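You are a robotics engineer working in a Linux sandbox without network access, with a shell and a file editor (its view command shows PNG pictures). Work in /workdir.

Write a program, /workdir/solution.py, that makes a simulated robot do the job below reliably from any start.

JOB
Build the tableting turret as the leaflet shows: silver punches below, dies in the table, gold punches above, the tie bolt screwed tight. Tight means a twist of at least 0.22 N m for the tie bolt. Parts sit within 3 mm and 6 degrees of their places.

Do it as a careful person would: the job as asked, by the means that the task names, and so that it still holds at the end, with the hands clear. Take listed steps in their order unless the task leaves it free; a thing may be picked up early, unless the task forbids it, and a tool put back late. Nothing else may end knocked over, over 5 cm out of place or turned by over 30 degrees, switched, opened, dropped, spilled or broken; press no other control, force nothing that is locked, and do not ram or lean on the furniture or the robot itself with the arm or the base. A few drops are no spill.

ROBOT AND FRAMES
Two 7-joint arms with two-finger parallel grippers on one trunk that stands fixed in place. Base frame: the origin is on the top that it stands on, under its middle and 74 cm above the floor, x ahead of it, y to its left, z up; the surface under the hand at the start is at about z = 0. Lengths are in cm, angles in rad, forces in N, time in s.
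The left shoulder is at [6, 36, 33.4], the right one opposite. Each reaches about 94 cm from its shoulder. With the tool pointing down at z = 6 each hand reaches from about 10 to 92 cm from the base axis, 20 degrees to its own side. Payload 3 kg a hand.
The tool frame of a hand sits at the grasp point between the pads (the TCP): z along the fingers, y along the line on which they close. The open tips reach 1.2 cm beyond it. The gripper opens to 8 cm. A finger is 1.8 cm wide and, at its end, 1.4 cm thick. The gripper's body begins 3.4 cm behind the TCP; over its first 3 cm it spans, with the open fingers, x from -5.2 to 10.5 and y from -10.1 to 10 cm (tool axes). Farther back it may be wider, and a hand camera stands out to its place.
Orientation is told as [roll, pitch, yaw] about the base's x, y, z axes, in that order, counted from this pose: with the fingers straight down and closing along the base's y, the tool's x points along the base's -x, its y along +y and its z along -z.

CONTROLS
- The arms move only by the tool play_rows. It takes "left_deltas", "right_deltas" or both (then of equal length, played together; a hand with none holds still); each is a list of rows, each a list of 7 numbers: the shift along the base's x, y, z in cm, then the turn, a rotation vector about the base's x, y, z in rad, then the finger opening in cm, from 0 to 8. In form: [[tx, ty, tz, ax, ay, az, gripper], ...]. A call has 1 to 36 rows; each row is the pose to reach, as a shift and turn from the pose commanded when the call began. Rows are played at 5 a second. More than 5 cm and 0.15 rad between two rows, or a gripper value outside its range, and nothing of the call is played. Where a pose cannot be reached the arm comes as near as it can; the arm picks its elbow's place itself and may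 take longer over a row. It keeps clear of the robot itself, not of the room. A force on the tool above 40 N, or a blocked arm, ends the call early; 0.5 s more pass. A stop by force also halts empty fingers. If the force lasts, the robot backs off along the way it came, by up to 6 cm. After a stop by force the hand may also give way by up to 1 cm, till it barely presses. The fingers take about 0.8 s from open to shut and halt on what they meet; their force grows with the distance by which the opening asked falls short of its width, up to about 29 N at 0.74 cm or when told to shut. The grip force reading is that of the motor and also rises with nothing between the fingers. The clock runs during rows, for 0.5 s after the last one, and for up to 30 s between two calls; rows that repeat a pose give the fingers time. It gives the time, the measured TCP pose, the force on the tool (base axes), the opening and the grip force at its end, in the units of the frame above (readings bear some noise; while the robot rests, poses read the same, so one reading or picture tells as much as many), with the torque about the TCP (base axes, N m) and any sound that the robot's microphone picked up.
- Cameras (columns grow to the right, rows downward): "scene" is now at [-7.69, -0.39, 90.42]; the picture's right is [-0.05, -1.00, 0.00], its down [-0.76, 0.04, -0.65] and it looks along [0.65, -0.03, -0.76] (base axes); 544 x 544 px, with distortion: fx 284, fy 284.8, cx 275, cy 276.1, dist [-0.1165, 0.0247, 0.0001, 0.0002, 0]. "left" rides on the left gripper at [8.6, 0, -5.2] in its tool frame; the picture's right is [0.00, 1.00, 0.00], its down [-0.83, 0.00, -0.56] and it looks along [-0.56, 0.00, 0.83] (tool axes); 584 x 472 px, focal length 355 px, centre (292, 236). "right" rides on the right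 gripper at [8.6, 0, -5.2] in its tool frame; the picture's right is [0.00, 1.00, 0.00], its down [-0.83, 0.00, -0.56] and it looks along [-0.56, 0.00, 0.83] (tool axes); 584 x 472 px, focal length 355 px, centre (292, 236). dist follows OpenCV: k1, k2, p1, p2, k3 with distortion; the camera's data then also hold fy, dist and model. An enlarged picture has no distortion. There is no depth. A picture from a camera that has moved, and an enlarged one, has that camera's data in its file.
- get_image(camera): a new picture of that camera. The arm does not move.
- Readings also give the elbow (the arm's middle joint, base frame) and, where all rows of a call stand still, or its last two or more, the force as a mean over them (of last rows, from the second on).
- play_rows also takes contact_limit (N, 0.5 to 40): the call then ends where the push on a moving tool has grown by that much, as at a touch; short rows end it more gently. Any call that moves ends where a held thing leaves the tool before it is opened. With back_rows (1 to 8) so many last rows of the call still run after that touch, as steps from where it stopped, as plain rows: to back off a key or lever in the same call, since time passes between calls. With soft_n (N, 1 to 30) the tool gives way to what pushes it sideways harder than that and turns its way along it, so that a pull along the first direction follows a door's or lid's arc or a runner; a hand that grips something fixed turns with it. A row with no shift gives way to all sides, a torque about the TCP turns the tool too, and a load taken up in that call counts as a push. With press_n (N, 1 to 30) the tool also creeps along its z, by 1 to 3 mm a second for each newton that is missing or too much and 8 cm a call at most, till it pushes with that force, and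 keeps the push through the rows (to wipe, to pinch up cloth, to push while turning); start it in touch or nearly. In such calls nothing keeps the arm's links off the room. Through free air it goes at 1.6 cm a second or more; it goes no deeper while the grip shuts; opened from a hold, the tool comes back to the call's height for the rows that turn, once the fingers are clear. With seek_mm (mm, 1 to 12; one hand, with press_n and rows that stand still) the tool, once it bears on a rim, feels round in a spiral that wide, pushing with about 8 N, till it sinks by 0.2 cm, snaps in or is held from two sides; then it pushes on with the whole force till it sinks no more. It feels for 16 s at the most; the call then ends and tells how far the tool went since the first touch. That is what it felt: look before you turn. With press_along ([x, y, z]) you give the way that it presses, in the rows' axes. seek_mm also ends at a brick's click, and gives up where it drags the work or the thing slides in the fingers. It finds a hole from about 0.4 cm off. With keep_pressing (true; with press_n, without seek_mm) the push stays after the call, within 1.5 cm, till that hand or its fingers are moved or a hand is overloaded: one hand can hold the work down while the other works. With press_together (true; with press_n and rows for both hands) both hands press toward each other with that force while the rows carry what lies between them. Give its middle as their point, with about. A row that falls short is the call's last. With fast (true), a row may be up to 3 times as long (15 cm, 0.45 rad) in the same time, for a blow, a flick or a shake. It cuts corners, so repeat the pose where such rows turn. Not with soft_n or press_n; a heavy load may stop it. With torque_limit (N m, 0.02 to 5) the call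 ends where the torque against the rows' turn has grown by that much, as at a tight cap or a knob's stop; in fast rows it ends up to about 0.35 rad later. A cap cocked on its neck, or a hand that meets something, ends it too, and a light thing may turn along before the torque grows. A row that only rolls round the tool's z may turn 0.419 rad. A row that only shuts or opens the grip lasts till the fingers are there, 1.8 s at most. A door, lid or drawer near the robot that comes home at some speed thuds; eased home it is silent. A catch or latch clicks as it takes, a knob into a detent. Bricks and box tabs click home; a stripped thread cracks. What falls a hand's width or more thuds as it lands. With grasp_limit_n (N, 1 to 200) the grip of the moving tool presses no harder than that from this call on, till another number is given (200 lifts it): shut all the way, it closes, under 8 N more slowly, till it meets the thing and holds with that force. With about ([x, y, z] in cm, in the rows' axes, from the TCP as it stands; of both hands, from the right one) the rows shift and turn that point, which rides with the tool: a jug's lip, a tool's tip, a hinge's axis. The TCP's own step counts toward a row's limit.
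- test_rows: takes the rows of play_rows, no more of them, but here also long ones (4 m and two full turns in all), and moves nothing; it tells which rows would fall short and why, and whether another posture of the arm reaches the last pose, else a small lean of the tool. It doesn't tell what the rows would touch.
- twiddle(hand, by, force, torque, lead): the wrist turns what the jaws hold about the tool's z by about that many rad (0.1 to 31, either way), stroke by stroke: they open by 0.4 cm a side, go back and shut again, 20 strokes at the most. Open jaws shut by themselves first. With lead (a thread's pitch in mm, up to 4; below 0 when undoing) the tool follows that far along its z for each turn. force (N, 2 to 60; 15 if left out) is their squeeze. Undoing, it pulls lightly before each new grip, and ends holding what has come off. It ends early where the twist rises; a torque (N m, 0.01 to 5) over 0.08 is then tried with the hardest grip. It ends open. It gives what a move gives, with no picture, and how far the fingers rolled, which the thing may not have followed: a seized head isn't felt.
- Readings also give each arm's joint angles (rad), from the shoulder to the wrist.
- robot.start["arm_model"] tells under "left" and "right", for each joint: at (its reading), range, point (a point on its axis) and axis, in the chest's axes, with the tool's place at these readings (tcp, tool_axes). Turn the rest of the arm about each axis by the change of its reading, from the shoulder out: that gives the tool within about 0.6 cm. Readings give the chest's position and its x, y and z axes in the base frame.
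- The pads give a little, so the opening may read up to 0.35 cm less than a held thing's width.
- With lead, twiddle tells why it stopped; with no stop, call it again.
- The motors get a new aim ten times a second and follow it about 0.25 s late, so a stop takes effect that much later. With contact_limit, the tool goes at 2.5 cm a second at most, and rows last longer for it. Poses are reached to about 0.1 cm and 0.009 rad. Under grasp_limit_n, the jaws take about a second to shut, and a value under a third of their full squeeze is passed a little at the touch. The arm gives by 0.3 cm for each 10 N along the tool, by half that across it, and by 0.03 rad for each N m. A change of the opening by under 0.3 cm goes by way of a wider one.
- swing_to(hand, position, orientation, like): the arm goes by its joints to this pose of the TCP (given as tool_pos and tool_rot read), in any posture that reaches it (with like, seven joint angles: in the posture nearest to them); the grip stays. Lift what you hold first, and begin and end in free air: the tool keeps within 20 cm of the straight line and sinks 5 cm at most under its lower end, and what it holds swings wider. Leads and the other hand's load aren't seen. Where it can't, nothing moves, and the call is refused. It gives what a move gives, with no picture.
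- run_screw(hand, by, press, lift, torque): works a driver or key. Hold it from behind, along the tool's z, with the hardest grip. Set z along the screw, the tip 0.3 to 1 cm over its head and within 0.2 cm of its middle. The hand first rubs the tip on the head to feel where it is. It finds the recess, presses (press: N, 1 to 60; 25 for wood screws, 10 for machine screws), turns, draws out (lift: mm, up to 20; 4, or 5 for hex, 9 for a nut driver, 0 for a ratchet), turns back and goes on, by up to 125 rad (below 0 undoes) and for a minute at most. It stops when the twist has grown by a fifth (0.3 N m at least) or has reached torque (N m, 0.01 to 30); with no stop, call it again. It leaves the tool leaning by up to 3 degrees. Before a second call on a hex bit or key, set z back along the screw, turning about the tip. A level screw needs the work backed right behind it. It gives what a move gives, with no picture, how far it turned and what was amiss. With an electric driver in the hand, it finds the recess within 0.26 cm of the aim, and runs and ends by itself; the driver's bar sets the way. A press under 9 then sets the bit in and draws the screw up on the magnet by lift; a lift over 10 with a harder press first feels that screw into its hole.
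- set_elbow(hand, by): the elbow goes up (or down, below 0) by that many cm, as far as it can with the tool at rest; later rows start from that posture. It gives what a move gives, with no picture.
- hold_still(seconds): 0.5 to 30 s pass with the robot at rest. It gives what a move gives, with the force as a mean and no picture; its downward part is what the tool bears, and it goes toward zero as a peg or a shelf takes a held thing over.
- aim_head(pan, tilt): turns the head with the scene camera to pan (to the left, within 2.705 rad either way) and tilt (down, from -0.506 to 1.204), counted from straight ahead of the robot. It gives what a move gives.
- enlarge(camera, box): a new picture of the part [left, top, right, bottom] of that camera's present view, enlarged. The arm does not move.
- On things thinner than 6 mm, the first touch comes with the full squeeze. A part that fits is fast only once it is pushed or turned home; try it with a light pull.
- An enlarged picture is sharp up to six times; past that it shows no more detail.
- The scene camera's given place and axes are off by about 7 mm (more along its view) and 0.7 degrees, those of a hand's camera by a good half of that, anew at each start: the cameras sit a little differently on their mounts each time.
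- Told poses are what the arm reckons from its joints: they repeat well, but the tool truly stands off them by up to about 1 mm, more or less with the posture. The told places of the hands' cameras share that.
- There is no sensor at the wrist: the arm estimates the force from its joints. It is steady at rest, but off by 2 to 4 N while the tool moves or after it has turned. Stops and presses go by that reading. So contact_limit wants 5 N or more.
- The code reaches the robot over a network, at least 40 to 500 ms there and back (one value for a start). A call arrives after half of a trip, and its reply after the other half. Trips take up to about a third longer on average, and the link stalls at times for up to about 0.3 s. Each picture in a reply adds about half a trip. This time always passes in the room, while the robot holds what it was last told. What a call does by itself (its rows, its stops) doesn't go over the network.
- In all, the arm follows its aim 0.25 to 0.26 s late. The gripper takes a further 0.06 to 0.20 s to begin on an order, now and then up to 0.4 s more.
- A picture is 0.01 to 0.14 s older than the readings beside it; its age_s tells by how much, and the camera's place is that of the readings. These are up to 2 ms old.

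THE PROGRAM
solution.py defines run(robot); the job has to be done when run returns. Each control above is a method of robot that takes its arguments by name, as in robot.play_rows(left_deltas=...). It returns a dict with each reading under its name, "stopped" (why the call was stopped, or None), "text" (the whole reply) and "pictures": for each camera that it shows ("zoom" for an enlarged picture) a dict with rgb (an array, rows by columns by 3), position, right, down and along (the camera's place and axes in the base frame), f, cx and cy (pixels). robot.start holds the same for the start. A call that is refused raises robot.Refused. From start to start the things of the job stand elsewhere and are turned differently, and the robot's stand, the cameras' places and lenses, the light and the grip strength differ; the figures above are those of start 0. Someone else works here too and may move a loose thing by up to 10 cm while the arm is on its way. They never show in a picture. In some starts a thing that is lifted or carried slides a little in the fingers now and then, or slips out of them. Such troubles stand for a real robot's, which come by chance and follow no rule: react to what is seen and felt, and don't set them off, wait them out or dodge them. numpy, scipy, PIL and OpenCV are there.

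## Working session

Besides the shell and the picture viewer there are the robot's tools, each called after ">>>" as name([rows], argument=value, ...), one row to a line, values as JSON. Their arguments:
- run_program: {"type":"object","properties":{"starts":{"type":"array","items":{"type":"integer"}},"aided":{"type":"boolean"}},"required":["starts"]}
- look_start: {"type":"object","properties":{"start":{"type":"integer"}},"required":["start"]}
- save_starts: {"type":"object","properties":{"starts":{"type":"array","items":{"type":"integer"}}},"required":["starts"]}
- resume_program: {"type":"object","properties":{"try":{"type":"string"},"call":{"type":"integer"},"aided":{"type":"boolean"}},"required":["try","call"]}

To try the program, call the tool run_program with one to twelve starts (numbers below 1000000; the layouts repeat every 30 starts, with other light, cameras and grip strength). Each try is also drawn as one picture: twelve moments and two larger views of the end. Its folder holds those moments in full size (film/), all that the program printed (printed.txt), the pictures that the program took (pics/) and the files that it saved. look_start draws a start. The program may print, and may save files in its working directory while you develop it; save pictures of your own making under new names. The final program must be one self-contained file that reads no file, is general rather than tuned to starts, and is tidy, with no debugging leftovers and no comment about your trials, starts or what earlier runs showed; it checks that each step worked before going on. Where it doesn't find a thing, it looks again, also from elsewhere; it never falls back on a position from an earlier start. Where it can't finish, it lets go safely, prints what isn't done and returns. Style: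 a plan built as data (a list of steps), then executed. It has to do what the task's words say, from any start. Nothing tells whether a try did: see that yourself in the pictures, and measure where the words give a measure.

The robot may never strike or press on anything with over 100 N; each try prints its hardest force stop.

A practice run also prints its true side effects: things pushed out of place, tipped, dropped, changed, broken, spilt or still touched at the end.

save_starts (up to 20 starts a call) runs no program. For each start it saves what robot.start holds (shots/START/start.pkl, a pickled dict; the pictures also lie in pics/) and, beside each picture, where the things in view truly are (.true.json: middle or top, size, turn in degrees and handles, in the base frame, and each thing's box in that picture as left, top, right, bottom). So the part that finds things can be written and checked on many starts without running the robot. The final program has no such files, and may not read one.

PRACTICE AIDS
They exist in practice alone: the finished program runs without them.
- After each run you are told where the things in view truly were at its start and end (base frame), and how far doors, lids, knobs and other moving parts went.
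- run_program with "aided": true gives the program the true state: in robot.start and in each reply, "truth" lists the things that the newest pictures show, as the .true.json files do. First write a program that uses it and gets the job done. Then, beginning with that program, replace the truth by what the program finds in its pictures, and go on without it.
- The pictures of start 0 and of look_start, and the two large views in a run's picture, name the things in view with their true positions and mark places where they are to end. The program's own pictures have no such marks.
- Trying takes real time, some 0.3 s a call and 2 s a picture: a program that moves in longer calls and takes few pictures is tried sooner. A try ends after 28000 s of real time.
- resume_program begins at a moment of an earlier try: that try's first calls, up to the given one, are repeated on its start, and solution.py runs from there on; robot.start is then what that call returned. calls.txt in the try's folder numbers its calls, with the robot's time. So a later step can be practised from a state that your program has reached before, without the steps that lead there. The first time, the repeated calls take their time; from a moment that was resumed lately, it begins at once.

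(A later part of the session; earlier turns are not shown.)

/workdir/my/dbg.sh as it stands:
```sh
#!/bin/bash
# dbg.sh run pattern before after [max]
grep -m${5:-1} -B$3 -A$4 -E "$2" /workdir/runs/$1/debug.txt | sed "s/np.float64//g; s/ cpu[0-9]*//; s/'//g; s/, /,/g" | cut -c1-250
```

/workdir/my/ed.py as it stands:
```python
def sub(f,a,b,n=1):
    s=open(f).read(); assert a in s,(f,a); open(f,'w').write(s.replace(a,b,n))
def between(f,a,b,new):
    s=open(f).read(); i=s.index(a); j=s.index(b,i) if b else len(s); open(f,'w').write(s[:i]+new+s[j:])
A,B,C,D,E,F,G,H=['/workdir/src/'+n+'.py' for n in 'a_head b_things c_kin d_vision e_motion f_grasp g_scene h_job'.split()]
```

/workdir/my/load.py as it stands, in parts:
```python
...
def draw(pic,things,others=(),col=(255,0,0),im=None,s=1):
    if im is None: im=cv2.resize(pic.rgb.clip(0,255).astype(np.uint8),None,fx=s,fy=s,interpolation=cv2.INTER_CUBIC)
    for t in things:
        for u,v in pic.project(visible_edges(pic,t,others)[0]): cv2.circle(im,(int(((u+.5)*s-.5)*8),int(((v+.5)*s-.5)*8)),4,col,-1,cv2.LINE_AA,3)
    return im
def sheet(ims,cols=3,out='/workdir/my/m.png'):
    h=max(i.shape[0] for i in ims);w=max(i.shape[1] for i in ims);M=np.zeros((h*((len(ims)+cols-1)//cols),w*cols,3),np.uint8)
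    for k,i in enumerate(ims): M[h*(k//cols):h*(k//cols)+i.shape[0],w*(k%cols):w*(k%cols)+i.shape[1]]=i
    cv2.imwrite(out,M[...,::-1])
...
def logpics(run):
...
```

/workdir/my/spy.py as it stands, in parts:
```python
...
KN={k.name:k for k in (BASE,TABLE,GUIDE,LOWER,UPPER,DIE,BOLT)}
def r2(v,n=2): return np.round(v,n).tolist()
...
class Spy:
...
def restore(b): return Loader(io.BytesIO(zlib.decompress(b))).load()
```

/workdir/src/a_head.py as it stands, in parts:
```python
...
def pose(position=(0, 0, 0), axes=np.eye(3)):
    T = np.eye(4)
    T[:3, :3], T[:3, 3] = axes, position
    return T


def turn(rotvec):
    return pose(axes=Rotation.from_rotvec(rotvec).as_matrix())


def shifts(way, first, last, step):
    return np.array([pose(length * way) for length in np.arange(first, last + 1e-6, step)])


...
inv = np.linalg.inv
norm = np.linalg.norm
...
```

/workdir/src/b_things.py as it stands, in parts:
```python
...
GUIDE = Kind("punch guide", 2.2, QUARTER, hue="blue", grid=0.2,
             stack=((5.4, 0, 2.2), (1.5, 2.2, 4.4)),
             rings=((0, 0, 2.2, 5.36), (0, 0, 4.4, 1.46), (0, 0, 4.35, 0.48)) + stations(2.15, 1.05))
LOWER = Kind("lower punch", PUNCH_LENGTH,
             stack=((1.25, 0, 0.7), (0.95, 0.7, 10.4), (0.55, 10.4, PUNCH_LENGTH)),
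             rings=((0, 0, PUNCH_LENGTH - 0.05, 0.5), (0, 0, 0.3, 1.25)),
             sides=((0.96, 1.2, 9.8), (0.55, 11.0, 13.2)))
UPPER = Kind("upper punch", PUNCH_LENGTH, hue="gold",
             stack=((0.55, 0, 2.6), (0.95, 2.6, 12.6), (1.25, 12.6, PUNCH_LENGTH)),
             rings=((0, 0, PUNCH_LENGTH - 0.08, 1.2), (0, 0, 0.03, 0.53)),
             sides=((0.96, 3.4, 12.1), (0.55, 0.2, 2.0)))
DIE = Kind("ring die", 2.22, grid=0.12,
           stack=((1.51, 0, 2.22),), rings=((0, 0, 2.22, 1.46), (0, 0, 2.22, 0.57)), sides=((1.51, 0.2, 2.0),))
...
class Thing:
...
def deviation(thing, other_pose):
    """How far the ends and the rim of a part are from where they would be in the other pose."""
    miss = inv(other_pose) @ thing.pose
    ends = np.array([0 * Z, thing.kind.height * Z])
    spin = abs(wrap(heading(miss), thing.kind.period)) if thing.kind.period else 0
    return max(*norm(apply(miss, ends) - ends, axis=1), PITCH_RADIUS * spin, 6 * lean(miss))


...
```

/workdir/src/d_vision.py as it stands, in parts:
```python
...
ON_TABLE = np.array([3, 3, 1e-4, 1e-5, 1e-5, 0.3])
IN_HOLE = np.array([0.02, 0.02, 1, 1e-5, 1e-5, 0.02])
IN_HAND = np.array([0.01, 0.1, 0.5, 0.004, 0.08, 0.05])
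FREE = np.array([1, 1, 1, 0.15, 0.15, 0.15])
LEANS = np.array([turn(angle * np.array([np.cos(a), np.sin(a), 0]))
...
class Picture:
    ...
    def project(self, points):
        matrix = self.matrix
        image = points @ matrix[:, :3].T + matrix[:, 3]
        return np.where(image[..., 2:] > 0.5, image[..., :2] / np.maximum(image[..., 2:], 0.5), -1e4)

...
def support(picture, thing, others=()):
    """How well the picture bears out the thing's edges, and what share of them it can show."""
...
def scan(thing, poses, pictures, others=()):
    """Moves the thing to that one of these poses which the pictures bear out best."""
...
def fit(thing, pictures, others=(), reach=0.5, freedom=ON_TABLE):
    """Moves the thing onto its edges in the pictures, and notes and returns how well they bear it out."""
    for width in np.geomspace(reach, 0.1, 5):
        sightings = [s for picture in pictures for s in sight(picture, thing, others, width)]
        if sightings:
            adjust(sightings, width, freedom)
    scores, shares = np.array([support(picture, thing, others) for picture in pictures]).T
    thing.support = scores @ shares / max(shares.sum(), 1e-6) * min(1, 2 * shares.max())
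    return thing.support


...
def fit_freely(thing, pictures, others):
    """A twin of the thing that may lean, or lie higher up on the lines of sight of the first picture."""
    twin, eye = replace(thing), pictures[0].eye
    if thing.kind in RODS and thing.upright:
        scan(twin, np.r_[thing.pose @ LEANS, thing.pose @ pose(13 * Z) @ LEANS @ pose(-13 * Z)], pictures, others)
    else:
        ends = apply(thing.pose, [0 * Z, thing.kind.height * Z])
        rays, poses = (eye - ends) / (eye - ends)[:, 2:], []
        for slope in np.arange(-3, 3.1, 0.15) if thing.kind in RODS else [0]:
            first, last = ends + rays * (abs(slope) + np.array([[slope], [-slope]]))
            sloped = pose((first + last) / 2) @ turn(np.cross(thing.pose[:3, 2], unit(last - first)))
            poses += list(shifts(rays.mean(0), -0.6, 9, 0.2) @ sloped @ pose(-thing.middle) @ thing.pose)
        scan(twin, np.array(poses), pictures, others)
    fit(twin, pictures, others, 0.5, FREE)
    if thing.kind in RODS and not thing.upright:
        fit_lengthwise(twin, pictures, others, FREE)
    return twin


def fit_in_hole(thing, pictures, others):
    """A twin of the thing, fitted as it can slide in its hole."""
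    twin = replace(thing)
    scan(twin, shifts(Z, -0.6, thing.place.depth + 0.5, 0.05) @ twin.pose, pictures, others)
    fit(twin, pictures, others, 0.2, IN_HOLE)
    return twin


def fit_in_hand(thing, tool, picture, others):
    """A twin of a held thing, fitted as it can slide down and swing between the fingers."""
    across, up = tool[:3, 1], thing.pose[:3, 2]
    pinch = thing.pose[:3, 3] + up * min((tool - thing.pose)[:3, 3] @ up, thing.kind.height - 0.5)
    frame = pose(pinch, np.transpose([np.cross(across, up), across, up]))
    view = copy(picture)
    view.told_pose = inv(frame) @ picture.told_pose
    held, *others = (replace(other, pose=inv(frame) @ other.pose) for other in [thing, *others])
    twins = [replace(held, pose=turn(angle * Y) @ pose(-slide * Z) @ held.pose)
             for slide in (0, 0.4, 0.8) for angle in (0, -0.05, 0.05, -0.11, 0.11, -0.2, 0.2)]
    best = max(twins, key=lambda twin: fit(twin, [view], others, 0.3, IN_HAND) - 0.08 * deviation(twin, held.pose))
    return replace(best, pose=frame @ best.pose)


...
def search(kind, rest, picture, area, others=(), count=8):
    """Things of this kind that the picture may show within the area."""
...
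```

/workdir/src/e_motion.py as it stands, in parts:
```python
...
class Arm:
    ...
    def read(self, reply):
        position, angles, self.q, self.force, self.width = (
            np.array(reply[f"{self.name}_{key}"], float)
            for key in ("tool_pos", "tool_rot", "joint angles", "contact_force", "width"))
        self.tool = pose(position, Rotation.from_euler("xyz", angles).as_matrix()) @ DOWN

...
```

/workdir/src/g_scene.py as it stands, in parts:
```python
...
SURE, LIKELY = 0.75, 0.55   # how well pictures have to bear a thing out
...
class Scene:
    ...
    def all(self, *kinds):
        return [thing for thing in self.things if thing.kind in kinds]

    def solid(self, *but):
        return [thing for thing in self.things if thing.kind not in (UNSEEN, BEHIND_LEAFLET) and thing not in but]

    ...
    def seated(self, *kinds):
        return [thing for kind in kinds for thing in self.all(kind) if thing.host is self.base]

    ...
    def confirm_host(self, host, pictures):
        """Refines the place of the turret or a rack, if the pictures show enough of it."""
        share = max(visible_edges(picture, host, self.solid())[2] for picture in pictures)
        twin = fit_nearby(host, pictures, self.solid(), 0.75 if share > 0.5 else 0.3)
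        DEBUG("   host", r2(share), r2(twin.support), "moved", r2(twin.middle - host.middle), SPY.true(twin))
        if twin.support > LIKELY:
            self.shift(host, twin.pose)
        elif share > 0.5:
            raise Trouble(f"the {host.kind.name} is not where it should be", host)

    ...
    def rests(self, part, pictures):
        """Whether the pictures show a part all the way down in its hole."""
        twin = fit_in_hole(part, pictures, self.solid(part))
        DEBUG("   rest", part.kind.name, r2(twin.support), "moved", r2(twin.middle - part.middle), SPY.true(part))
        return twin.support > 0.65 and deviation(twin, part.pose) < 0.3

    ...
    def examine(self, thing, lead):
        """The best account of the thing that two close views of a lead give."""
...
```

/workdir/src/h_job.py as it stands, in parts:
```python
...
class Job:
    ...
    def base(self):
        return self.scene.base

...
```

```bash
cd /workdir && for r in 1 10 38 56; do echo == $r; grep -E "rest |host |examined|found|TROUBLE|STEP check" runs/025_start$r/debug.txt | sed "s/np.float64//g; s/ cpu[0-9]*//; s/'//g; s/, /,/g" | grep -E "rest |STEP|TROUBLE" | cut -c1-130 | head -48; done
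```

```text
== 1
[57 152s]    rest lower punch 0.94 moved [-0.0,-0.02,-0.03] (off,[-0.03,-0.17,-0.03],tilt,0)
[72 181s]    rest lower punch 0.85 moved [-0.03,-0.0,0.06] (off,[-0.02,-0.13,-0.03],tilt,0)
[87 209s]    rest lower punch 0.8 moved [-0.05,-0.01,-0.25] (off,[0.01,-0.07,-0.03],tilt,0)
[105 257s]    rest lower punch 0.73 moved [-0.01,-0.03,-0.58] (off,[-0.03,-0.16,-0.03],tilt,0)
[109 266s] STEP check the lower punches 
[113 275s]    rest lower punch 0.88 moved [-0.01,0.0,0.01] (off,[-0.05,-0.2,-0.03],tilt,0)
[113 275s]    rest lower punch 0.81 moved [0.0,0.03,-0.13] (off,[-0.07,-0.18,-0.03],tilt,0)
[113 275s]    rest lower punch 0.88 moved [-0.01,-0.02,-0.0] (off,[-0.03,-0.08,-0.03],tilt,0)
[113 275s]    rest lower punch 0.89 moved [-0.02,-0.01,-0.01] (off,[-0.05,-0.16,-0.03],tilt,0)
[132 311s]    rest die table 0.99 moved [0.02,0.01,0.04] (off,[-0.11,-0.08,-0.01],tilt,0,yaw,(0.4))
[132 311s] STEP check the die table over the punches 
[137 320s]    rest lower punch 0.57 moved [0.02,0.0,0.03] (off,[-0.15,-0.07,-0.03],tilt,0)
[142 329s]    rest lower punch 0.58 moved [0.01,0.01,0.06] (off,[-0.19,-0.13,-0.03],tilt,0)
[148 346s]    rest lower punch 0.57 moved [-0.01,-0.02,0.01] (off,[-0.12,-0.03,-0.03],tilt,0)
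[152 358s]    rest lower punch 0.58 moved [-0.01,-0.03,0.07] (off,[-0.15,-0.1,-0.03],tilt,0)
[181 451s]    rest die table 0.97 moved [0.0,0.0,0.01] (off,[-0.15,-0.13,-0.01],tilt,0,yaw,(0.5))
[197 485s]    rest ring die 0.8 moved [-0.01,0.01,0.37] (off,[-0.04,-0.16,0.03],tilt,0)
[218 530s]    rest ring die 0.97 moved [-0.02,0.03,0.99] (off,[-0.08,-0.19,0.03],tilt,0)
[243 591s]    rest ring die 1.0 moved [0.0,0.04,1.41] (off,[-0.06,-0.03,0.03],tilt,0)
[272 651s]    rest ring die 0.99 moved [-0.01,0.01,-0.14] (off,[-0.15,-0.04,0.03],tilt,0)
[272 651s] STEP check the dies 
[277 660s]    rest die table 0.97 moved [0.0,0.0,-0.0] (off,[-0.11,-0.1,-0.01],tilt,0,yaw,(0.3))
[277 660s]    rest ring die 0.93 moved [-0.0,-0.0,-0.03] (off,[-0.11,-0.15,0.03],tilt,0)
[277 660s]    rest ring die 0.91 moved [-0.02,-0.01,-0.16] (off,[-0.06,-0.1,0.03],tilt,0)
[277 660s]    rest ring die 0.89 moved [-0.01,0.0,-0.27] (off,[-0.11,-0.05,0.03],tilt,0)
[277 660s]    rest ring die 0.95 moved [-0.01,-0.01,-0.2] (off,[-0.06,-0.0,0.03],tilt,0)
[294 693s]    rest punch guide 0.95 moved [-0.0,0.02,0.06] (off,[-0.09,-0.07,0.04],tilt,0,yaw,(0.1))
[311 737s]    rest tie bolt 0.85 moved [0.0,0.0,0.07] (off,[-0.24,-0.06,0.05],tilt,0)
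[319 864s]    rest tie bolt 0.88 moved [-0.01,0.04,0.08] (off,[-0.19,-0.12,0.03],tilt,0)
[333 894s]    rest upper punch 0.89 moved [-0.0,0.03,-0.06] (off,[-0.07,-0.08,0.01],tilt,0)
[349 928s]    rest upper punch 0.93 moved [-0.03,-0.0,-0.09] (off,[-0.04,-0.14,0.01],tilt,0)
[365 959s]    rest upper punch 0.97 moved [0.02,0.01,0.05] (off,[-0.16,-0.12,0.01],tilt,0)
[381 990s]    rest upper punch 0.89 moved [-0.01,-0.04,0.03] (off,[-0.01,0.03,0.01],tilt,0)
[381 990s] STEP check the upper punches 
[386 999s]    rest punch guide 0.61 moved [0.03,0.0,-0.16] (off,[-0.09,-0.1,0.04],tilt,0,yaw,(-0.1))
[438 1110s] TROUBLE the punch guide could not be found 
[491 1225s] TROUBLE the punch guide could not be found 
[544 1340s] TROUBLE the punch guide could not be found 
[597 1456s] TROUBLE the punch guide could not be found 
[650 1573s] TROUBLE the punch guide could not be found 
[702 1684s] TROUBLE the punch guide could not be found 
[755 1800s] TROUBLE the punch guide could not be found 
== 10
[57 153s]    rest lower punch 0.94 moved [-0.0,0.04,0.04] (off,[0.05,0.06,-0.03],tilt,0)
[72 180s]    rest lower punch 0.92 moved [0.01,-0.0,0.04] (off,[0.05,0.13,-0.03],tilt,0)
[87 207s]    rest lower punch 0.95 moved [0.03,-0.0,-0.03] (off,[0.02,0.06,-0.03],tilt,0)
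[102 234s]    rest lower punch 0.94 moved [-0.0,0.02,0.04] (off,[0.14,0.04,-0.03],tilt,0)
[102 234s] STEP check the lower punches 
[107 244s]    rest lower punch 0.88 moved [-0.0,0.03,-0.07] (off,[0.07,0.07,-0.03],tilt,0)
[107 244s]    rest lower punch 0.89 moved [0.02,0.04,-0.05] (off,[0.06,0.09,-0.03],tilt,0)
[107 244s]    rest lower punch 0.91 moved [0.02,0.04,0.07] (off,[-0.01,0.08,-0.03],tilt,0)
[107 244s]    rest lower punch 0.88 moved [0.02,0.02,0.03] (off,[0.08,-0.0,-0.03],tilt,0)
[122 270s]    rest die table 0.97 moved [-0.02,0.02,0.11] (off,[0.06,0.11,-0.01],tilt,0,yaw,(-0.3))
[122 270s] STEP check the die table over the punches 
[126 277s]    rest lower punch 0.59 moved [0.01,-0.01,-0.05] (off,[0.06,0.06,-0.03],tilt,0)
[131 287s]    rest lower punch 0.42 moved [0.02,-0.01,0.0] (off,[0.02,0.11,-0.03],tilt,0)
[137 299s]    rest lower punch 0.58 moved [0.02,0.01,-0.02] (off,[0.01,0.11,-0.03],tilt,0)
[143 316s]    rest lower punch 0.71 moved [0.02,0.01,0.01] (off,[0.07,0.06,-0.03],tilt,0)
[143 316s]    rest die table 0.98 moved [0.0,0.0,-0.0] (off,[0.07,0.11,-0.01],tilt,0,yaw,(-0.2))
[159 347s]    rest ring die 0.98 moved [-0.03,-0.02,1.23] (off,[0.01,0.02,0.03],tilt,0)
[179 402s]    rest ring die 0.94 moved [-0.01,0.01,-0.16] (off,[0.11,0.13,0.03],tilt,0)
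[198 436s]    rest ring die 0.99 moved [-0.02,-0.03,1.24] (off,[0.05,0.03,0.03],tilt,0)
[217 476s]    rest ring die 0.99 moved [0.03,-0.0,1.1] (off,[0.07,-0.03,0.03],tilt,0)
[221 483s] STEP check the dies 
[225 492s]    rest die table 0.97 moved [-0.0,-0.0,0.02] (off,[0.06,0.05,-0.01],tilt,0,yaw,(-0.2))
[225 492s]    rest ring die 0.87 moved [-0.02,0.01,-0.21] (off,[0.06,-0.01,0.03],tilt,0)
[225 492s]    rest ring die 0.88 moved [-0.02,0.02,-0.25] (off,[0.1,0.05,0.03],tilt,0)
[225 492s]    rest ring die 0.9 moved [-0.0,0.02,0.19] (off,[0.05,0.0,0.03],tilt,0)
[225 492s]    rest ring die 0.89 moved [0.0,-0.03,-0.23] (off,[0.01,0.05,0.03],tilt,0)
[244 531s]    rest punch guide 0.94 moved [0.01,-0.02,0.04] (off,[0.16,0.09,0.04],tilt,0,yaw,(1.9))
[305 666s]    rest tie bolt 0.71 moved [0.01,-0.01,0.12] (off,[-0.15,0.03,0.05],tilt,0)
[314 801s]    rest tie bolt 0.87 moved [0.02,-0.03,0.17] (off,[0.14,0.2,0.03],tilt,0)
[330 833s]    rest upper punch 0.84 moved [0.0,0.04,0.05] (off,[0.01,0.04,0.01],tilt,0)
[348 873s]    rest upper punch 0.97 moved [0.0,0.0,0.16] (off,[0.16,0.2,0.01],tilt,1)
[362 901s]    rest upper punch 0.86 moved [0.01,0.0,0.14] (off,[0.02,0.23,0.01],tilt,0)
[378 932s]    rest upper punch 0.72 moved [-0.0,-0.03,-0.06] (off,[0.08,0.28,0.01],tilt,0)
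[378 932s] STEP check the upper punches 
[383 941s]    rest punch guide 0.64 moved [0.05,-0.02,-0.2] (off,[0.02,0.17,0.04],tilt,0,yaw,(0.6))
[435 1048s] TROUBLE the punch guide could not be found 
[488 1161s] TROUBLE the punch guide could not be found 
[541 1273s] TROUBLE the punch guide could not be found 
[594 1384s] TROUBLE the punch guide could not be found 
[647 1495s] TROUBLE the punch guide could not be found 
[700 1608s] TROUBLE the punch guide could not be found 
[753 1721s] TROUBLE the punch guide could not be found 
== 38
[67 182s]    rest lower punch 0.81 moved [-0.0,0.01,-0.19] (off,[-0.06,0.08,-0.03],tilt,0)
[83 213s]    rest lower punch 0.87 moved [-0.02,0.01,-0.13] (off,[-0.07,-0.0,-0.03],tilt,0)
[100 244s]    rest lower punch 0.91 moved [-0.01,0.01,-0.01] (off,[-0.04,0.14,-0.03],tilt,0)
[115 269s]    rest lower punch 0.77 moved [0.0,-0.0,-0.13] (off,[-0.13,0.13,-0.03],tilt,0)
[115 269s] STEP check the lower punches 
[119 277s]    rest lower punch 0.91 moved [0.04,0.0,0.04] (off,[-0.09,0.19,-0.03],tilt,0)
[119 277s]    rest lower punch 0.86 moved [-0.01,0.04,0.04] (off,[-0.06,0.13,-0.03],tilt,0)
[119 277s]    rest lower punch 0.89 moved [-0.0,0.03,-0.03] (off,[-0.03,0.13,-0.03],tilt,0)
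[119 277s]    rest lower punch 0.7 moved [-0.02,0.0,-0.03] (off,[0.01,0.16,-0.03],tilt,0)
[136 319s]    rest die table 0.97 moved [-0.01,-0.01,0.04] (off,[-0.07,0.19,-0.01],tilt,0,yaw,(0.4))
[136 319s] STEP check the die table over the punches 
[140 326s]    rest lower punch 0.54 moved [0.06,-0.03,0.16] (off,[-0.14,0.19,-0.03],tilt,0)
[145 335s]    rest lower punch 0.66 moved [-0.01,0.02,0.28] (off,[-0.13,0.11,-0.03],tilt,0)
[145 335s]    rest lower punch 0.77 moved [-0.01,0.01,0.15] (off,[-0.05,0.1,-0.03],tilt,0)
[145 335s]    rest lower punch 0.46 moved [0.02,0.04,0.14] (off,[-0.05,0.11,-0.03],tilt,0)
[162 379s] TROUBLE the lower punch does not rest at its place 
[181 430s] TROUBLE the lower punch is not where it should be 
[209 498s] TROUBLE no lower punch can be taken to its seat 
[209 498s] TROUBLE no lower punch can be taken to its seat 
[209 498s] TROUBLE no lower punch can be taken to its seat 
[209 498s] TROUBLE no lower punch can be taken to its seat 
[209 498s] TROUBLE no lower punch can be taken to its seat 
== 56
[56 145s]    rest lower punch 0.93 moved [-0.01,-0.02,-0.05] (off,[0.09,-0.04,-0.03],tilt,0)
[71 171s]    rest lower punch 0.79 moved [0.02,-0.0,-0.03] (off,[0.05,-0.07,-0.03],tilt,0)
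[86 197s]    rest lower punch 0.81 moved [-0.02,-0.01,-0.01] (off,[0.15,-0.09,-0.03],tilt,0)
[102 227s]    rest lower punch 0.81 moved [-0.01,0.0,-0.03] (off,[0.16,-0.08,-0.03],tilt,0)
[102 227s] STEP check the lower punches 
[106 234s]    rest lower punch 0.87 moved [-0.0,-0.02,-0.04] (off,[0.07,-0.02,-0.03],tilt,0)
[106 234s]    rest lower punch 0.82 moved [-0.02,0.02,0.03] (off,[0.07,-0.11,-0.03],tilt,0)
[106 234s]    rest lower punch 0.9 moved [0.01,0.03,0.02] (off,[0.08,-0.12,-0.03],tilt,0)
[106 234s]    rest lower punch 0.9 moved [-0.05,0.06,-0.0] (off,[0.18,-0.11,-0.03],tilt,0)
[123 264s]    rest die table 0.97 moved [-0.02,-0.03,0.07] (off,[0.1,0.02,-0.01],tilt,0,yaw,(0.4))
[123 264s] STEP check the die table over the punches 
[128 274s]    rest lower punch 0.76 moved [0.0,0.03,0.06] (off,[0.1,-0.03,-0.03],tilt,0)
[128 274s]    rest lower punch 0.42 moved [-0.0,0.02,0.0] (off,[0.06,-0.07,-0.03],tilt,0)
[156 366s]    rest lower punch 0.42 moved [-0.02,0.03,0.08] (off,[0.15,-0.08,-0.03],tilt,0)
[162 376s]    rest lower punch 0.68 moved [0.01,0.01,-0.28] (off,[0.21,-0.03,-0.03],tilt,0)
[162 376s]    rest die table 0.96 moved [-0.0,0.0,0.01] (off,[0.1,0.02,-0.01],tilt,0,yaw,(0.3))
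[176 403s]    rest ring die 0.86 moved [-0.01,0.01,0.27] (off,[0.05,-0.01,0.03],tilt,0)
[197 452s]    rest ring die 0.91 moved [-0.0,0.0,-0.02] (off,[0.09,-0.05,0.03],tilt,0)
[213 475s]    rest ring die 0.97 moved [0.0,0.02,0.71] (off,[0.08,-0.08,0.03],tilt,0)
[236 534s]    rest ring die 0.87 moved [0.02,-0.01,0.41] (off,[0.08,0.03,0.03],tilt,0)
[241 543s] TROUBLE the ring die does not rest at its place 
[241 543s] TROUBLE no ring die can be taken to its seat 
[241 543s] TROUBLE no ring die can be taken to its seat 
[241 543s] TROUBLE no ring die can be taken to its seat 
[241 543s] TROUBLE no ring die can be taken to its seat 
[241 543s] TROUBLE no ring die can be taken to its seat 
```

```bash
cd /workdir && export OMP_NUM_THREADS=1 OPENBLAS_NUM_THREADS=1 && head -30 my/t15.py && cat > my/st.py <<'E'
exec(open('/workdir/my/load.py').read()); exec(open('/workdir/my/spy.py').read())
class Null:
    start={'time':0}; Refused=KeyError
Spy(Null())
import re
def states(run): return {n:b for n,b in pickle.load(open(f'/workdir/runs/{run}/states.pkl','rb')).items()}
def state_after(S,n): return restore(S[min(k for k in S if k>=n)])[0]
def state_before(S,n): return restore(S[max(k for k in S if k<=n)])[0]
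def lines(run,pat): return [(int(l[1:].split()[0]),l) for l in open(f'/workdir/runs/{run}/debug.txt') if re.search(pat,l)]
def raw(t,pics,others):
    sc,sh=np.array([support(p,t,others) for p in pics]).T
    return sc@sh/max(sh.sum(),1e-6),sh
E
cat > my/t20.py <<'E'
exec(open('/workdir/my/st.py').read())
HOME=np.array([0.02,0.02,0.02,1e-5,1e-5,0.02])
for run in sys.argv[1:]:
    P=logpics(run);S=states(run);seen=set()
    checks=[n for n,l in lines(run,'STEP check')]
    cases=[]
    for n,l in lines(run,r' rest |STEP'):
        if 'STEP' in l:
            insp='check' in l
            if insp:
                j=state_after(S,n);pics=[p for p in P if p.n>n][:2]
                kinds={'lower p':[LOWER],'table':[LOWER],'dies':[DIE],'upper':[UPPER,GUIDE]}
                for k,v in kinds.items():
                    if k in l: cases+=[('I',j,pics,t) for t in j.scene.seated(*v)]
        elif not insp and n<=max(S):
            k=[k for k in KN.values() if 'rest '+k.name in l][0];j=state_after(S,n);pics=[p for p in P if p.n==n]
            if j.scene.seated(k): cases.append(('P',j,pics,min(j.scene.seated(k),key=lambda t:norm(pics[0].project(t.middle+k.height/2*Z)-pics[0].centre))))
    for tag,j,pics,t in cases:
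        o=j.scene.solid(t);out=[]
        for dz in (0,-.5,-1.2):
            h=replace(t,pose=pose(dz*Z)@t.pose);T=h.pose;fit(h,pics,o,0.2,HOME);out.append((r2(raw(h,pics,o)[0]),r2(h.pose[2,3]-T[2,3])))
        b=fit_in_hole(t,pics,o)
        a=replace(t,pose=j.base.pose@turn(np.pi/4*Z)@inv(j.base.pose)@t.pose);fit(a,pics,o,0.2,HOME)
        print(t.kind.name[:5],tag,run[9:],pics[-1].n,'home',*out,'best',r2(raw(b,pics,o)[0]),r2(b.pose[2,3]-t.pose[2,3]),'sh',r2(raw(t,pics,o)[1],1),'absent',r2(raw(a,pics,o)[0]))
E
(python my/t20.py 025_start1 025_start38 > /tmp/a.txt & python my/t20.py 025_start10 025_start56 > /tmp/b.txt; wait); sort /tmp/a.txt /tmp/b.txt | tr -d ' ' | sed 's/home/ /;s/best/ b/;s/sh/ /;s/absent/ a/;s/0\././g'
```

```text
exec(open('/workdir/my/t12.py').read())
def detail(j,t,choices,lift=HOVER):
  for i,h in enumerate(choices):
    for k,S in enumerate(SPINS):
        tool=t.pose@S@h.tool
        path=np.array([tool@pose(-b*Z) for b in (STAND_OFF,4,2,0)]+[pose(u*Z)@tool for u in (lift/2,lift)])
        b=hand_balls(h.opening)
        if hand_room(path,b,[]).min()<0: continue
        rs={o.kind.name+str(n):hand_room(path,b,[o]).min() for n,o in enumerate(j.things) if o is not t}
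        w=min(rs,key=rs.get)
        if rs[w]<-2.5: continue
        s=f'  hold {i} spin {k} dir {r2(tool[:3,2])} x {r2(tool[:3,0])} hand {rs[w]:.2f} {w}'
        for a in j.arms:
            best=None
            for sw in SWIVELS:
                q,ok=a.kinematics.solve(path[[0,3,5]],sw)
                if ok.all():
                    r={o.kind.name:a.arm_room(q,[o],a.other.parking).min() for o in j.things if o is not t};w=min(r,key=r.get)
                    best=max(best or (-99,),(round(r[w],1),w,sw))
            s+=f' | {a.name[0]} {best}'
        if 'np' in s or t.kind is BOLT: print(s.replace('np.float64',''))
if sys.argv[0].endswith('t15.py'):
  for n in (8,10):
    j=mk(n);t=j.scene.all(BOLT)[0];j.things[:]=[o for o in j.things if o.kind not in(LOWER,TABLE,DIE,GUIDE)]
    print(n,r2(apply(t.pose,[0*Z,13.7*Z])),r2(j.scene.all(LEAFLET)[0].pose[:3,3]),r2(j.scene.all(UPPER_RACK)[0].pose[:3,3]));detail(j,t,HOLDS[BOLT][-2:])
dietP1132 (.99,.02)(.55,.03)(.24,.0) b.99.04 [1.0] a.57
dietP38136 (.97,.02)(.61,.02)(.35,.0) b.97.05 [1.0] a.57
lowerI1113 (.82,-.02)(.72,.0)(.61,.0) b.82-.09 [.8,.4] a.23
lowerI1113 (.88,-.01)(.67,-.0)(.67,.0) b.88.0 [.4,.8] a.38
lowerI1113 (.88,-.01)(.71,.0)(.65,.0) b.87-.05 [.4,.8] a.28
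lowerI1113 (.89,-.0)(.78,.0)(.7,.0) b.88-.02 [.8,.4] a.25
lowerI1137 (.94,.01)(.74,.01)(.83,.0) b.95.08 [.2,.3] a.0
lowerI1137 (.96,-.0)(.79,.01)(.89,.0) b.96.01 [.3,.2] a.0
lowerI1137 (.96,.01)(.7,.0)(1.0,-.0) b.96.04 [.3,.2] a.03
lowerI1137 (.97,.02)(.72,-.0)(.99,.0) b1.0.07 [.2,.3] a.0
lowerI38119 (.84,-.01)(.72,.01)(.69,.01) b.85-.07 [.8,.6] a.22
lowerI38119 (.89,-.01)(.69,-.0)(.69,-.0) b.89-.04 [.5,.8] a.34
lowerI38119 (.89,-.01)(.73,.0)(.72,.0) b.89-.02 [.6,.5] a.16
lowerI38119 (.91,.01)(.75,.0)(.77,-.0) b.9.03 [.8,.8] a.33
lowerI38140 (.96,.03)(.49,-.0)(.0,.0) b.98.13 [.2,.2] a.16
lowerI38140 (.97,.03)(.67,.0)(.9,-.0) b.97.15 [.1,.4] a.66
lowerI38140 (.98,.02)(.57,.0)(.0,.0) b.97.14 [.3,.2] a.02
lowerI38140 (.99,.01)(.79,-.0)(1.0,.0) b.98.18 [.3,.0] a.0
lowerP1105 (.81,-.0)(.75,.0)(.64,.0) b.73-.56 [.8] a.24
lowerP157 (.93,-.01)(.81,.0)(.74,-.0) b.93-.02 [.8] a.07
lowerP172 (.86,.0)(.65,.0)(.53,-.0) b.85.04 [.5] a.02
lowerP187 (.82,-.0)(.74,.01)(.55,.0) b.8-.24 [.8] a.18
lowerP38100 (.91,-.0)(.75,.0)(.72,-.0) b.91-.01 [.8] a.48
lowerP38115 (.73,-.0)(.57,.0)(.52,-.0) b.77-.13 [.5] a.0
lowerP3867 (.85,-.0)(.78,.01)(.63,.0) b.82-.19 [.8] a.2
lowerP3883 (.86,-.01)(.85,.01)(.67,-.0) b.87-.13 [.8] a.17
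punchI1386 (.99,-.05)(.92,.04)(.47,.0) b.99-.17 [.3,.3] a.55
punchP1294 (.96,.02)(.64,.03)(.31,-.02) b.95.06 [1.0] a.52
ringI1277 (.92,-.01)(.64,.01)(.24,-.0) b.88-.19 [.8,.0] a.09
ringI1277 (.93,-.01)(.82,.01)(.57,.0) b.98-.11 [.0,.8] a.14
ringI1277 (.93,-.03)(.64,.01)(.3,-.0) b.9-.16 [.8,.8] a.12
ringI1277 (.97,-.01)(.71,.01)(.17,-.0) b.94-.19 [.8,.8] a.1
ringP1197 (.86,-.0)(.6,.0)(.45,-.0) b.8.39 [.8] a.13
ringP1218 (.91,.0)(.81,-.0)(.91,-.0) b.971.02 [1.0] a.12
ringP1243 (.99,-.0)(.99,.0)(1.0,-.0) b1.01.4 [1.0] a.13
ringP1272 (.99,-.03)(.16,.0)(.0,.0) b.99-.14 [.8] a.19
tiebP1311 (.83,.06)(.41,-.02)(.29,.01) b.85.07 [.6] a.85
tiebP1319 (.96,.01)(.57,.0)(.49,-.0) b.96.07 [.5] a.95
upperI1386 (.94,-.0)(.8,-.0)(.56,-.0) b.94-.06 [.6,.4] a.38
upperI1386 (.94,-.01)(.83,-.0)(.52,.0) b.93-.01 [.4,.6] a.29
upperI1386 (.94,-.01)(.83,.0)(.54,.0) b.96-.12 [.6,.4] a.27
upperI1386 (.94,-.02)(.83,-.0)(.54,.0) b.95-.07 [.4,.6] a.2
upperP1333 (.89,-.01)(.8,.0)(.45,.0) b.91-.06 [.5] a.17
upperP1349 (.92,-.01)(.83,-.0)(.66,.0) b.96-.09 [.5] a.1
upperP1365 (.97,.01)(.86,.0)(.64,.0) b.97.05 [.6] a.51
upperP1381 (.89,.0)(.8,.0)(.47,.0) b.89.03 [.5] a.04bash:  6166 Killed                     python my/t20.py 025_start10 025_start56 > /tmp/b.txt
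```

```bash
cd /workdir && export OMP_NUM_THREADS=1 OPENBLAS_NUM_THREADS=1 && cp -r src /tmp/src_v3 && python - <<'E'
exec(open('my/ed.py').read())
sub(D,"IN_HOLE = np.array([0.02, 0.02, 1, 1e-5, 1e-5, 0.02])\n","IN_HOLE = np.array([0.02, 0.02, 1, 1e-5, 1e-5, 0.02])\nAT_HOME = np.array([0.02, 0.02, 0.02, 1e-5, 1e-5, 0.02])\n")
sub(D,"    thing.support = scores @ shares / max(shares.sum(), 1e-6) * min(1, 2 * shares.max())\n",
"    enough = 0.12 if thing.host else 0.5        # less needs to show of a part where one is expected\n    thing.support = scores @ shares / max(shares.sum(), 1e-6) * min(1, shares.max() / enough)\n")
sub(D,"    twin, eye = replace(thing), pictures[0].eye\n","    twin, eye = replace(thing, place=None), pictures[0].eye\n")
between(D,"def fit_in_hole(","def fit_in_hand(",'''def fit_in_hole(thing, pictures, others):
    """A twin of the thing, all the way down in its hole unless the pictures clearly show it higher up."""
    home, raised = replace(thing), replace(thing)
    scan(raised, shifts(Z, 0, thing.place.depth + 0.5, 0.05) @ thing.pose, pictures, others)
    gain = fit(raised, pictures, others, 0.2, IN_HOLE) - fit(home, pictures, others, 0.2, AT_HOME)
    return raised if gain > 0.08 else home


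''')
sub(G,"        if twin.support > LIKELY:\n            self.shift","        if twin.support > LIKELY and share > 0.28:\n            self.shift")
sub(G,"twin.support > 0.65 and deviation(twin, part.pose) < 0.3","twin.support > 0.6 and deviation(twin, part.pose) < 0.3")
E
my/dbg.sh 025_start38 "TROUBLE" 14 12; my/dbg.sh 025_start56 "TROUBLE" 4 0; grep examined runs/025_start56/debug.txt | head -12 | cut -c1-260| sed 's/, /,/g'
```

```text
[133 317s]    lowered; left -0.05 err [-0.02,0.02] F [1.4,-2.3,-1.5]
[136 319s]    host 1.0 0.97 moved [-0.04,-0.0,0.0] (off,[-0.07,0.19,-0.01],tilt,0,yaw,(0.4))
[136 319s]    rest die table 0.97 moved [-0.01,-0.01,0.04] (off,[-0.07,0.19,-0.01],tilt,0,yaw,(0.4))
[136 319s] STEP check the die table over the punches 
[140 326s]    host 1.0 0.96 moved [-0.02,-0.04,0.0] (off,[-0.09,0.15,-0.01],tilt,0,yaw,(0.3))
[140 326s]    rest lower punch 0.54 moved [0.06,-0.03,0.16] (off,[-0.14,0.19,-0.03],tilt,0)
[145 335s]    examined [68.4,-1.4,7.9] [([68.4,-1.5,7.9],0,0.84),([68.5,-1.5,7.9],0,0.83),([69.9,-1.5,8.0],13,0.82),([69.9,-1.5,8.0],13,0.82)]
[145 335s]    found lower punch [68.36,-1.41,7.87] lean 0.0 True (off,[-0.14,0.19,-0.03],tilt,0)
[145 335s]    rest lower punch 0.66 moved [-0.01,0.02,0.28] (off,[-0.13,0.11,-0.03],tilt,0)
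[145 335s]    rest lower punch 0.77 moved [-0.01,0.01,0.15] (off,[-0.05,0.1,-0.03],tilt,0)
[145 335s]    rest lower punch 0.46 moved [0.02,0.04,0.14] (off,[-0.05,0.11,-0.03],tilt,0)
[152 355s]    examined [75.9,-2.7,7.9] [([75.9,-2.7,7.9],0,0.79),([75.9,-2.6,7.9],0,0.77),([75.9,-2.6,7.9],1,0.74),([75.9,-2.6,7.9],1,0.74)]
[162 379s]    examined [74.4,-27.4,1.1] [([61.5,-21.4,9.5],23,0.87),([61.5,-21.4,9.5],23,0.87),([61.3,-32.5,9.5],21,0.82),([61.3,-32.5,9.5],21,0.82)]
[162 379s]    found lower punch [61.49,-21.43,9.46] lean 22.59 False (off,[-10.11,-15.53,1.56],tilt,0)
[162 379s] TROUBLE the lower punch does not rest at its place 
[162 379s] take die table [72.1,-2.0,16.3] left cost 1.14 w 3.0 tilt 0
[166 402s]    seen 0.98 moved [-0.04,0.01,0.0] (off,[-0.13,0.17,-0.01],tilt,0,yaw,(0.4))
[169 408s]    shut 2.99 err [-0.0,0.0,0.01] F [2.4,-2.1,1.3]
[170 409s]    put [73.3,42.0,0.0] cost 0.31
[173 413s]    held (off,[-0.14,0.05,0.1],tilt,0,yaw,(-0.1)) grip 0.09 0.97 0.01 w 2.99
[175 419s]    lowered; left 0.04 err [0.02,0.05] F [-0.4,1.0,-4.6]
[178 422s]    seen 0.99 moved [0.19,0.06,0.0] (off,[-0.04,0.06,-0.05],tilt,0,yaw,(-0.0))
[178 422s] take lower punch [61.5,-21.4,9.5] right cost 5.99 w 1.9 tilt 60
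[181 430s]    seen 0.32 moved [0.4,0.43,-0.0] (off,[-9.71,-15.1,1.56],tilt,0)
[181 430s] TROUBLE the lower punch is not where it should be 
[185 437s]    examined [61.5,-21.4,9.5] [([67.0,-34.4,1.0],92,0.61),([67.0,-34.6,0.9],91,0.55),([67.0,-34.6,0.9],91,0.55),([64.0,-25.5,9.5],22,0.51)]
[194 463s]    examined [66.9,-34.2,1.1] [([60.4,-20.6,9.3],19,0.71),([60.4,-20.6,9.3],19,0.71),([60.4,-20.6,9.3],19,0.71),([60.4,-20.6,9.3],19,0.71)]
[236 534s]    host 1.0 0.99 moved [0.02,-0.01,0.0] (off,[0.08,0.03,-0.01],tilt,0,yaw,(0.1))
[236 534s]    rest ring die 0.87 moved [0.02,-0.01,0.41] (off,[0.08,0.03,0.03],tilt,0)
[241 543s]    examined [22.5,1.6,14.3] [([37.5,-2.4,6.9],90,1.0),([22.5,1.7,14.6],8,0.98),([22.5,1.7,14.6],11,0.97),([22.5,1.7,14.6],11,0.97)]
[241 543s]    found ring die [37.54,-2.38,6.86] lean 90.0 False (off,[7.54,-4.38,-7.44],tilt,0)
[241 543s] TROUBLE the ring die does not rest at its place 
[135 287s cpu199]    examined [26.5,-2.0,7.9] [([26.5,-2.0,7.9],0,0.78),([26.5,-2.0,7.9],0,0.78),([26.5,-2.0,7.9],0,0.74),([26.5,-2.0,7.9],0,0.74)]
[156 366s cpu284]    examined [73.3,-2.0,1.1] [([63.1,-17.5,6.7],9,0.55),([63.1,-17.5,6.7],9,0.55),([64.2,-17.4,6.7],0,0.45),([73.3,-2.0,1.1],92,0.05)]
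[162 376s cpu288]    examined [26.2,5.6,7.9] [([26.1,5.6,7.9],0,0.88),([26.0,5.6,7.9],0,0.88),([26.0,5.5,7.8],1,0.82),([26.0,5.5,7.8],1,0.82)]
[217 482s cpu317]    examined [26.1,5.6,14.3] [([26.1,5.6,14.1],0,0.91),([26.1,5.7,14.2],4,0.89),([26.1,5.7,14.2],4,0.89),([26.0,5.6,14.3],0,0.88)]
[241 543s cpu340]    examined [22.5,1.6,14.3] [([37.5,-2.4,6.9],90,1.0),([22.5,1.7,14.6],8,0.98),([22.5,1.7,14.6],11,0.97),([22.5,1.7,14.6],11,0.97)]
```

```bash
cd /workdir && export OMP_NUM_THREADS=1 OPENBLAS_NUM_THREADS=1 && cat >> my/st.py <<'E'
def redo(j,thing,pics,at):
    j.scene.close_ups=lambda p:pics
    if thing not in j.scene.lost: j.scene.lost.append(thing)
    return j.scene.examine(thing,Thing(thing.kind,pose(np.array(at)-thing.kind.height/2*Z)))
E
cat > my/t21.py <<'E'
exec(open('/workdir/my/st.py').read())
ims=[]
for run,n,kind,at,which in (('025_start38',162,LOWER,(74.4,-27.4,6.7),(75.9,-2.7,7.9)),('025_start56',241,DIE,(22.5,1.6,14.3),(37,-2,7))):
    P=[p for p in logpics(run) if p.n<=n][-2:];S=states(run);j=state_before(S,n-1 if kind is LOWER else n)
    t=min(j.scene.all(kind),key=lambda t:norm(t.middle-which))
    f=redo(j,t,P,at);o=j.scene.solid(t);print(r2(f.middle),[r2(support(p,f,o)) for p in P])
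    ims+=[draw(p,[f],o) for p in P]
sheet(ims,2)
E
python my/t21.py
```

```text
[0 0s cpu3]    examined [74.4, -27.4, 6.7] [([75.2, -27.2, 6.5], 14, 0.29), ([75.2, -27.2, 6.5], 14, 0.29), ([74.0, -27.3, 6.7], 0, 0.29)]
[75.21, -27.15, 6.48] [[0.2, 0.95], [0.39, 0.95]]
[0 0s cpu7]    examined [22.5, 1.6, 14.3] [([37.5, -2.4, 6.9], 90, 1.0), ([22.5, 1.6, 14.3], 0, 0.98), ([22.5, 1.7, 14.6], 10, 0.97), ([22.4, 1.8, 14.3], 0, 0.96)]
[37.54, -2.38, 6.86] [[0.95, 0.8], [0.0, 0.0]]
```

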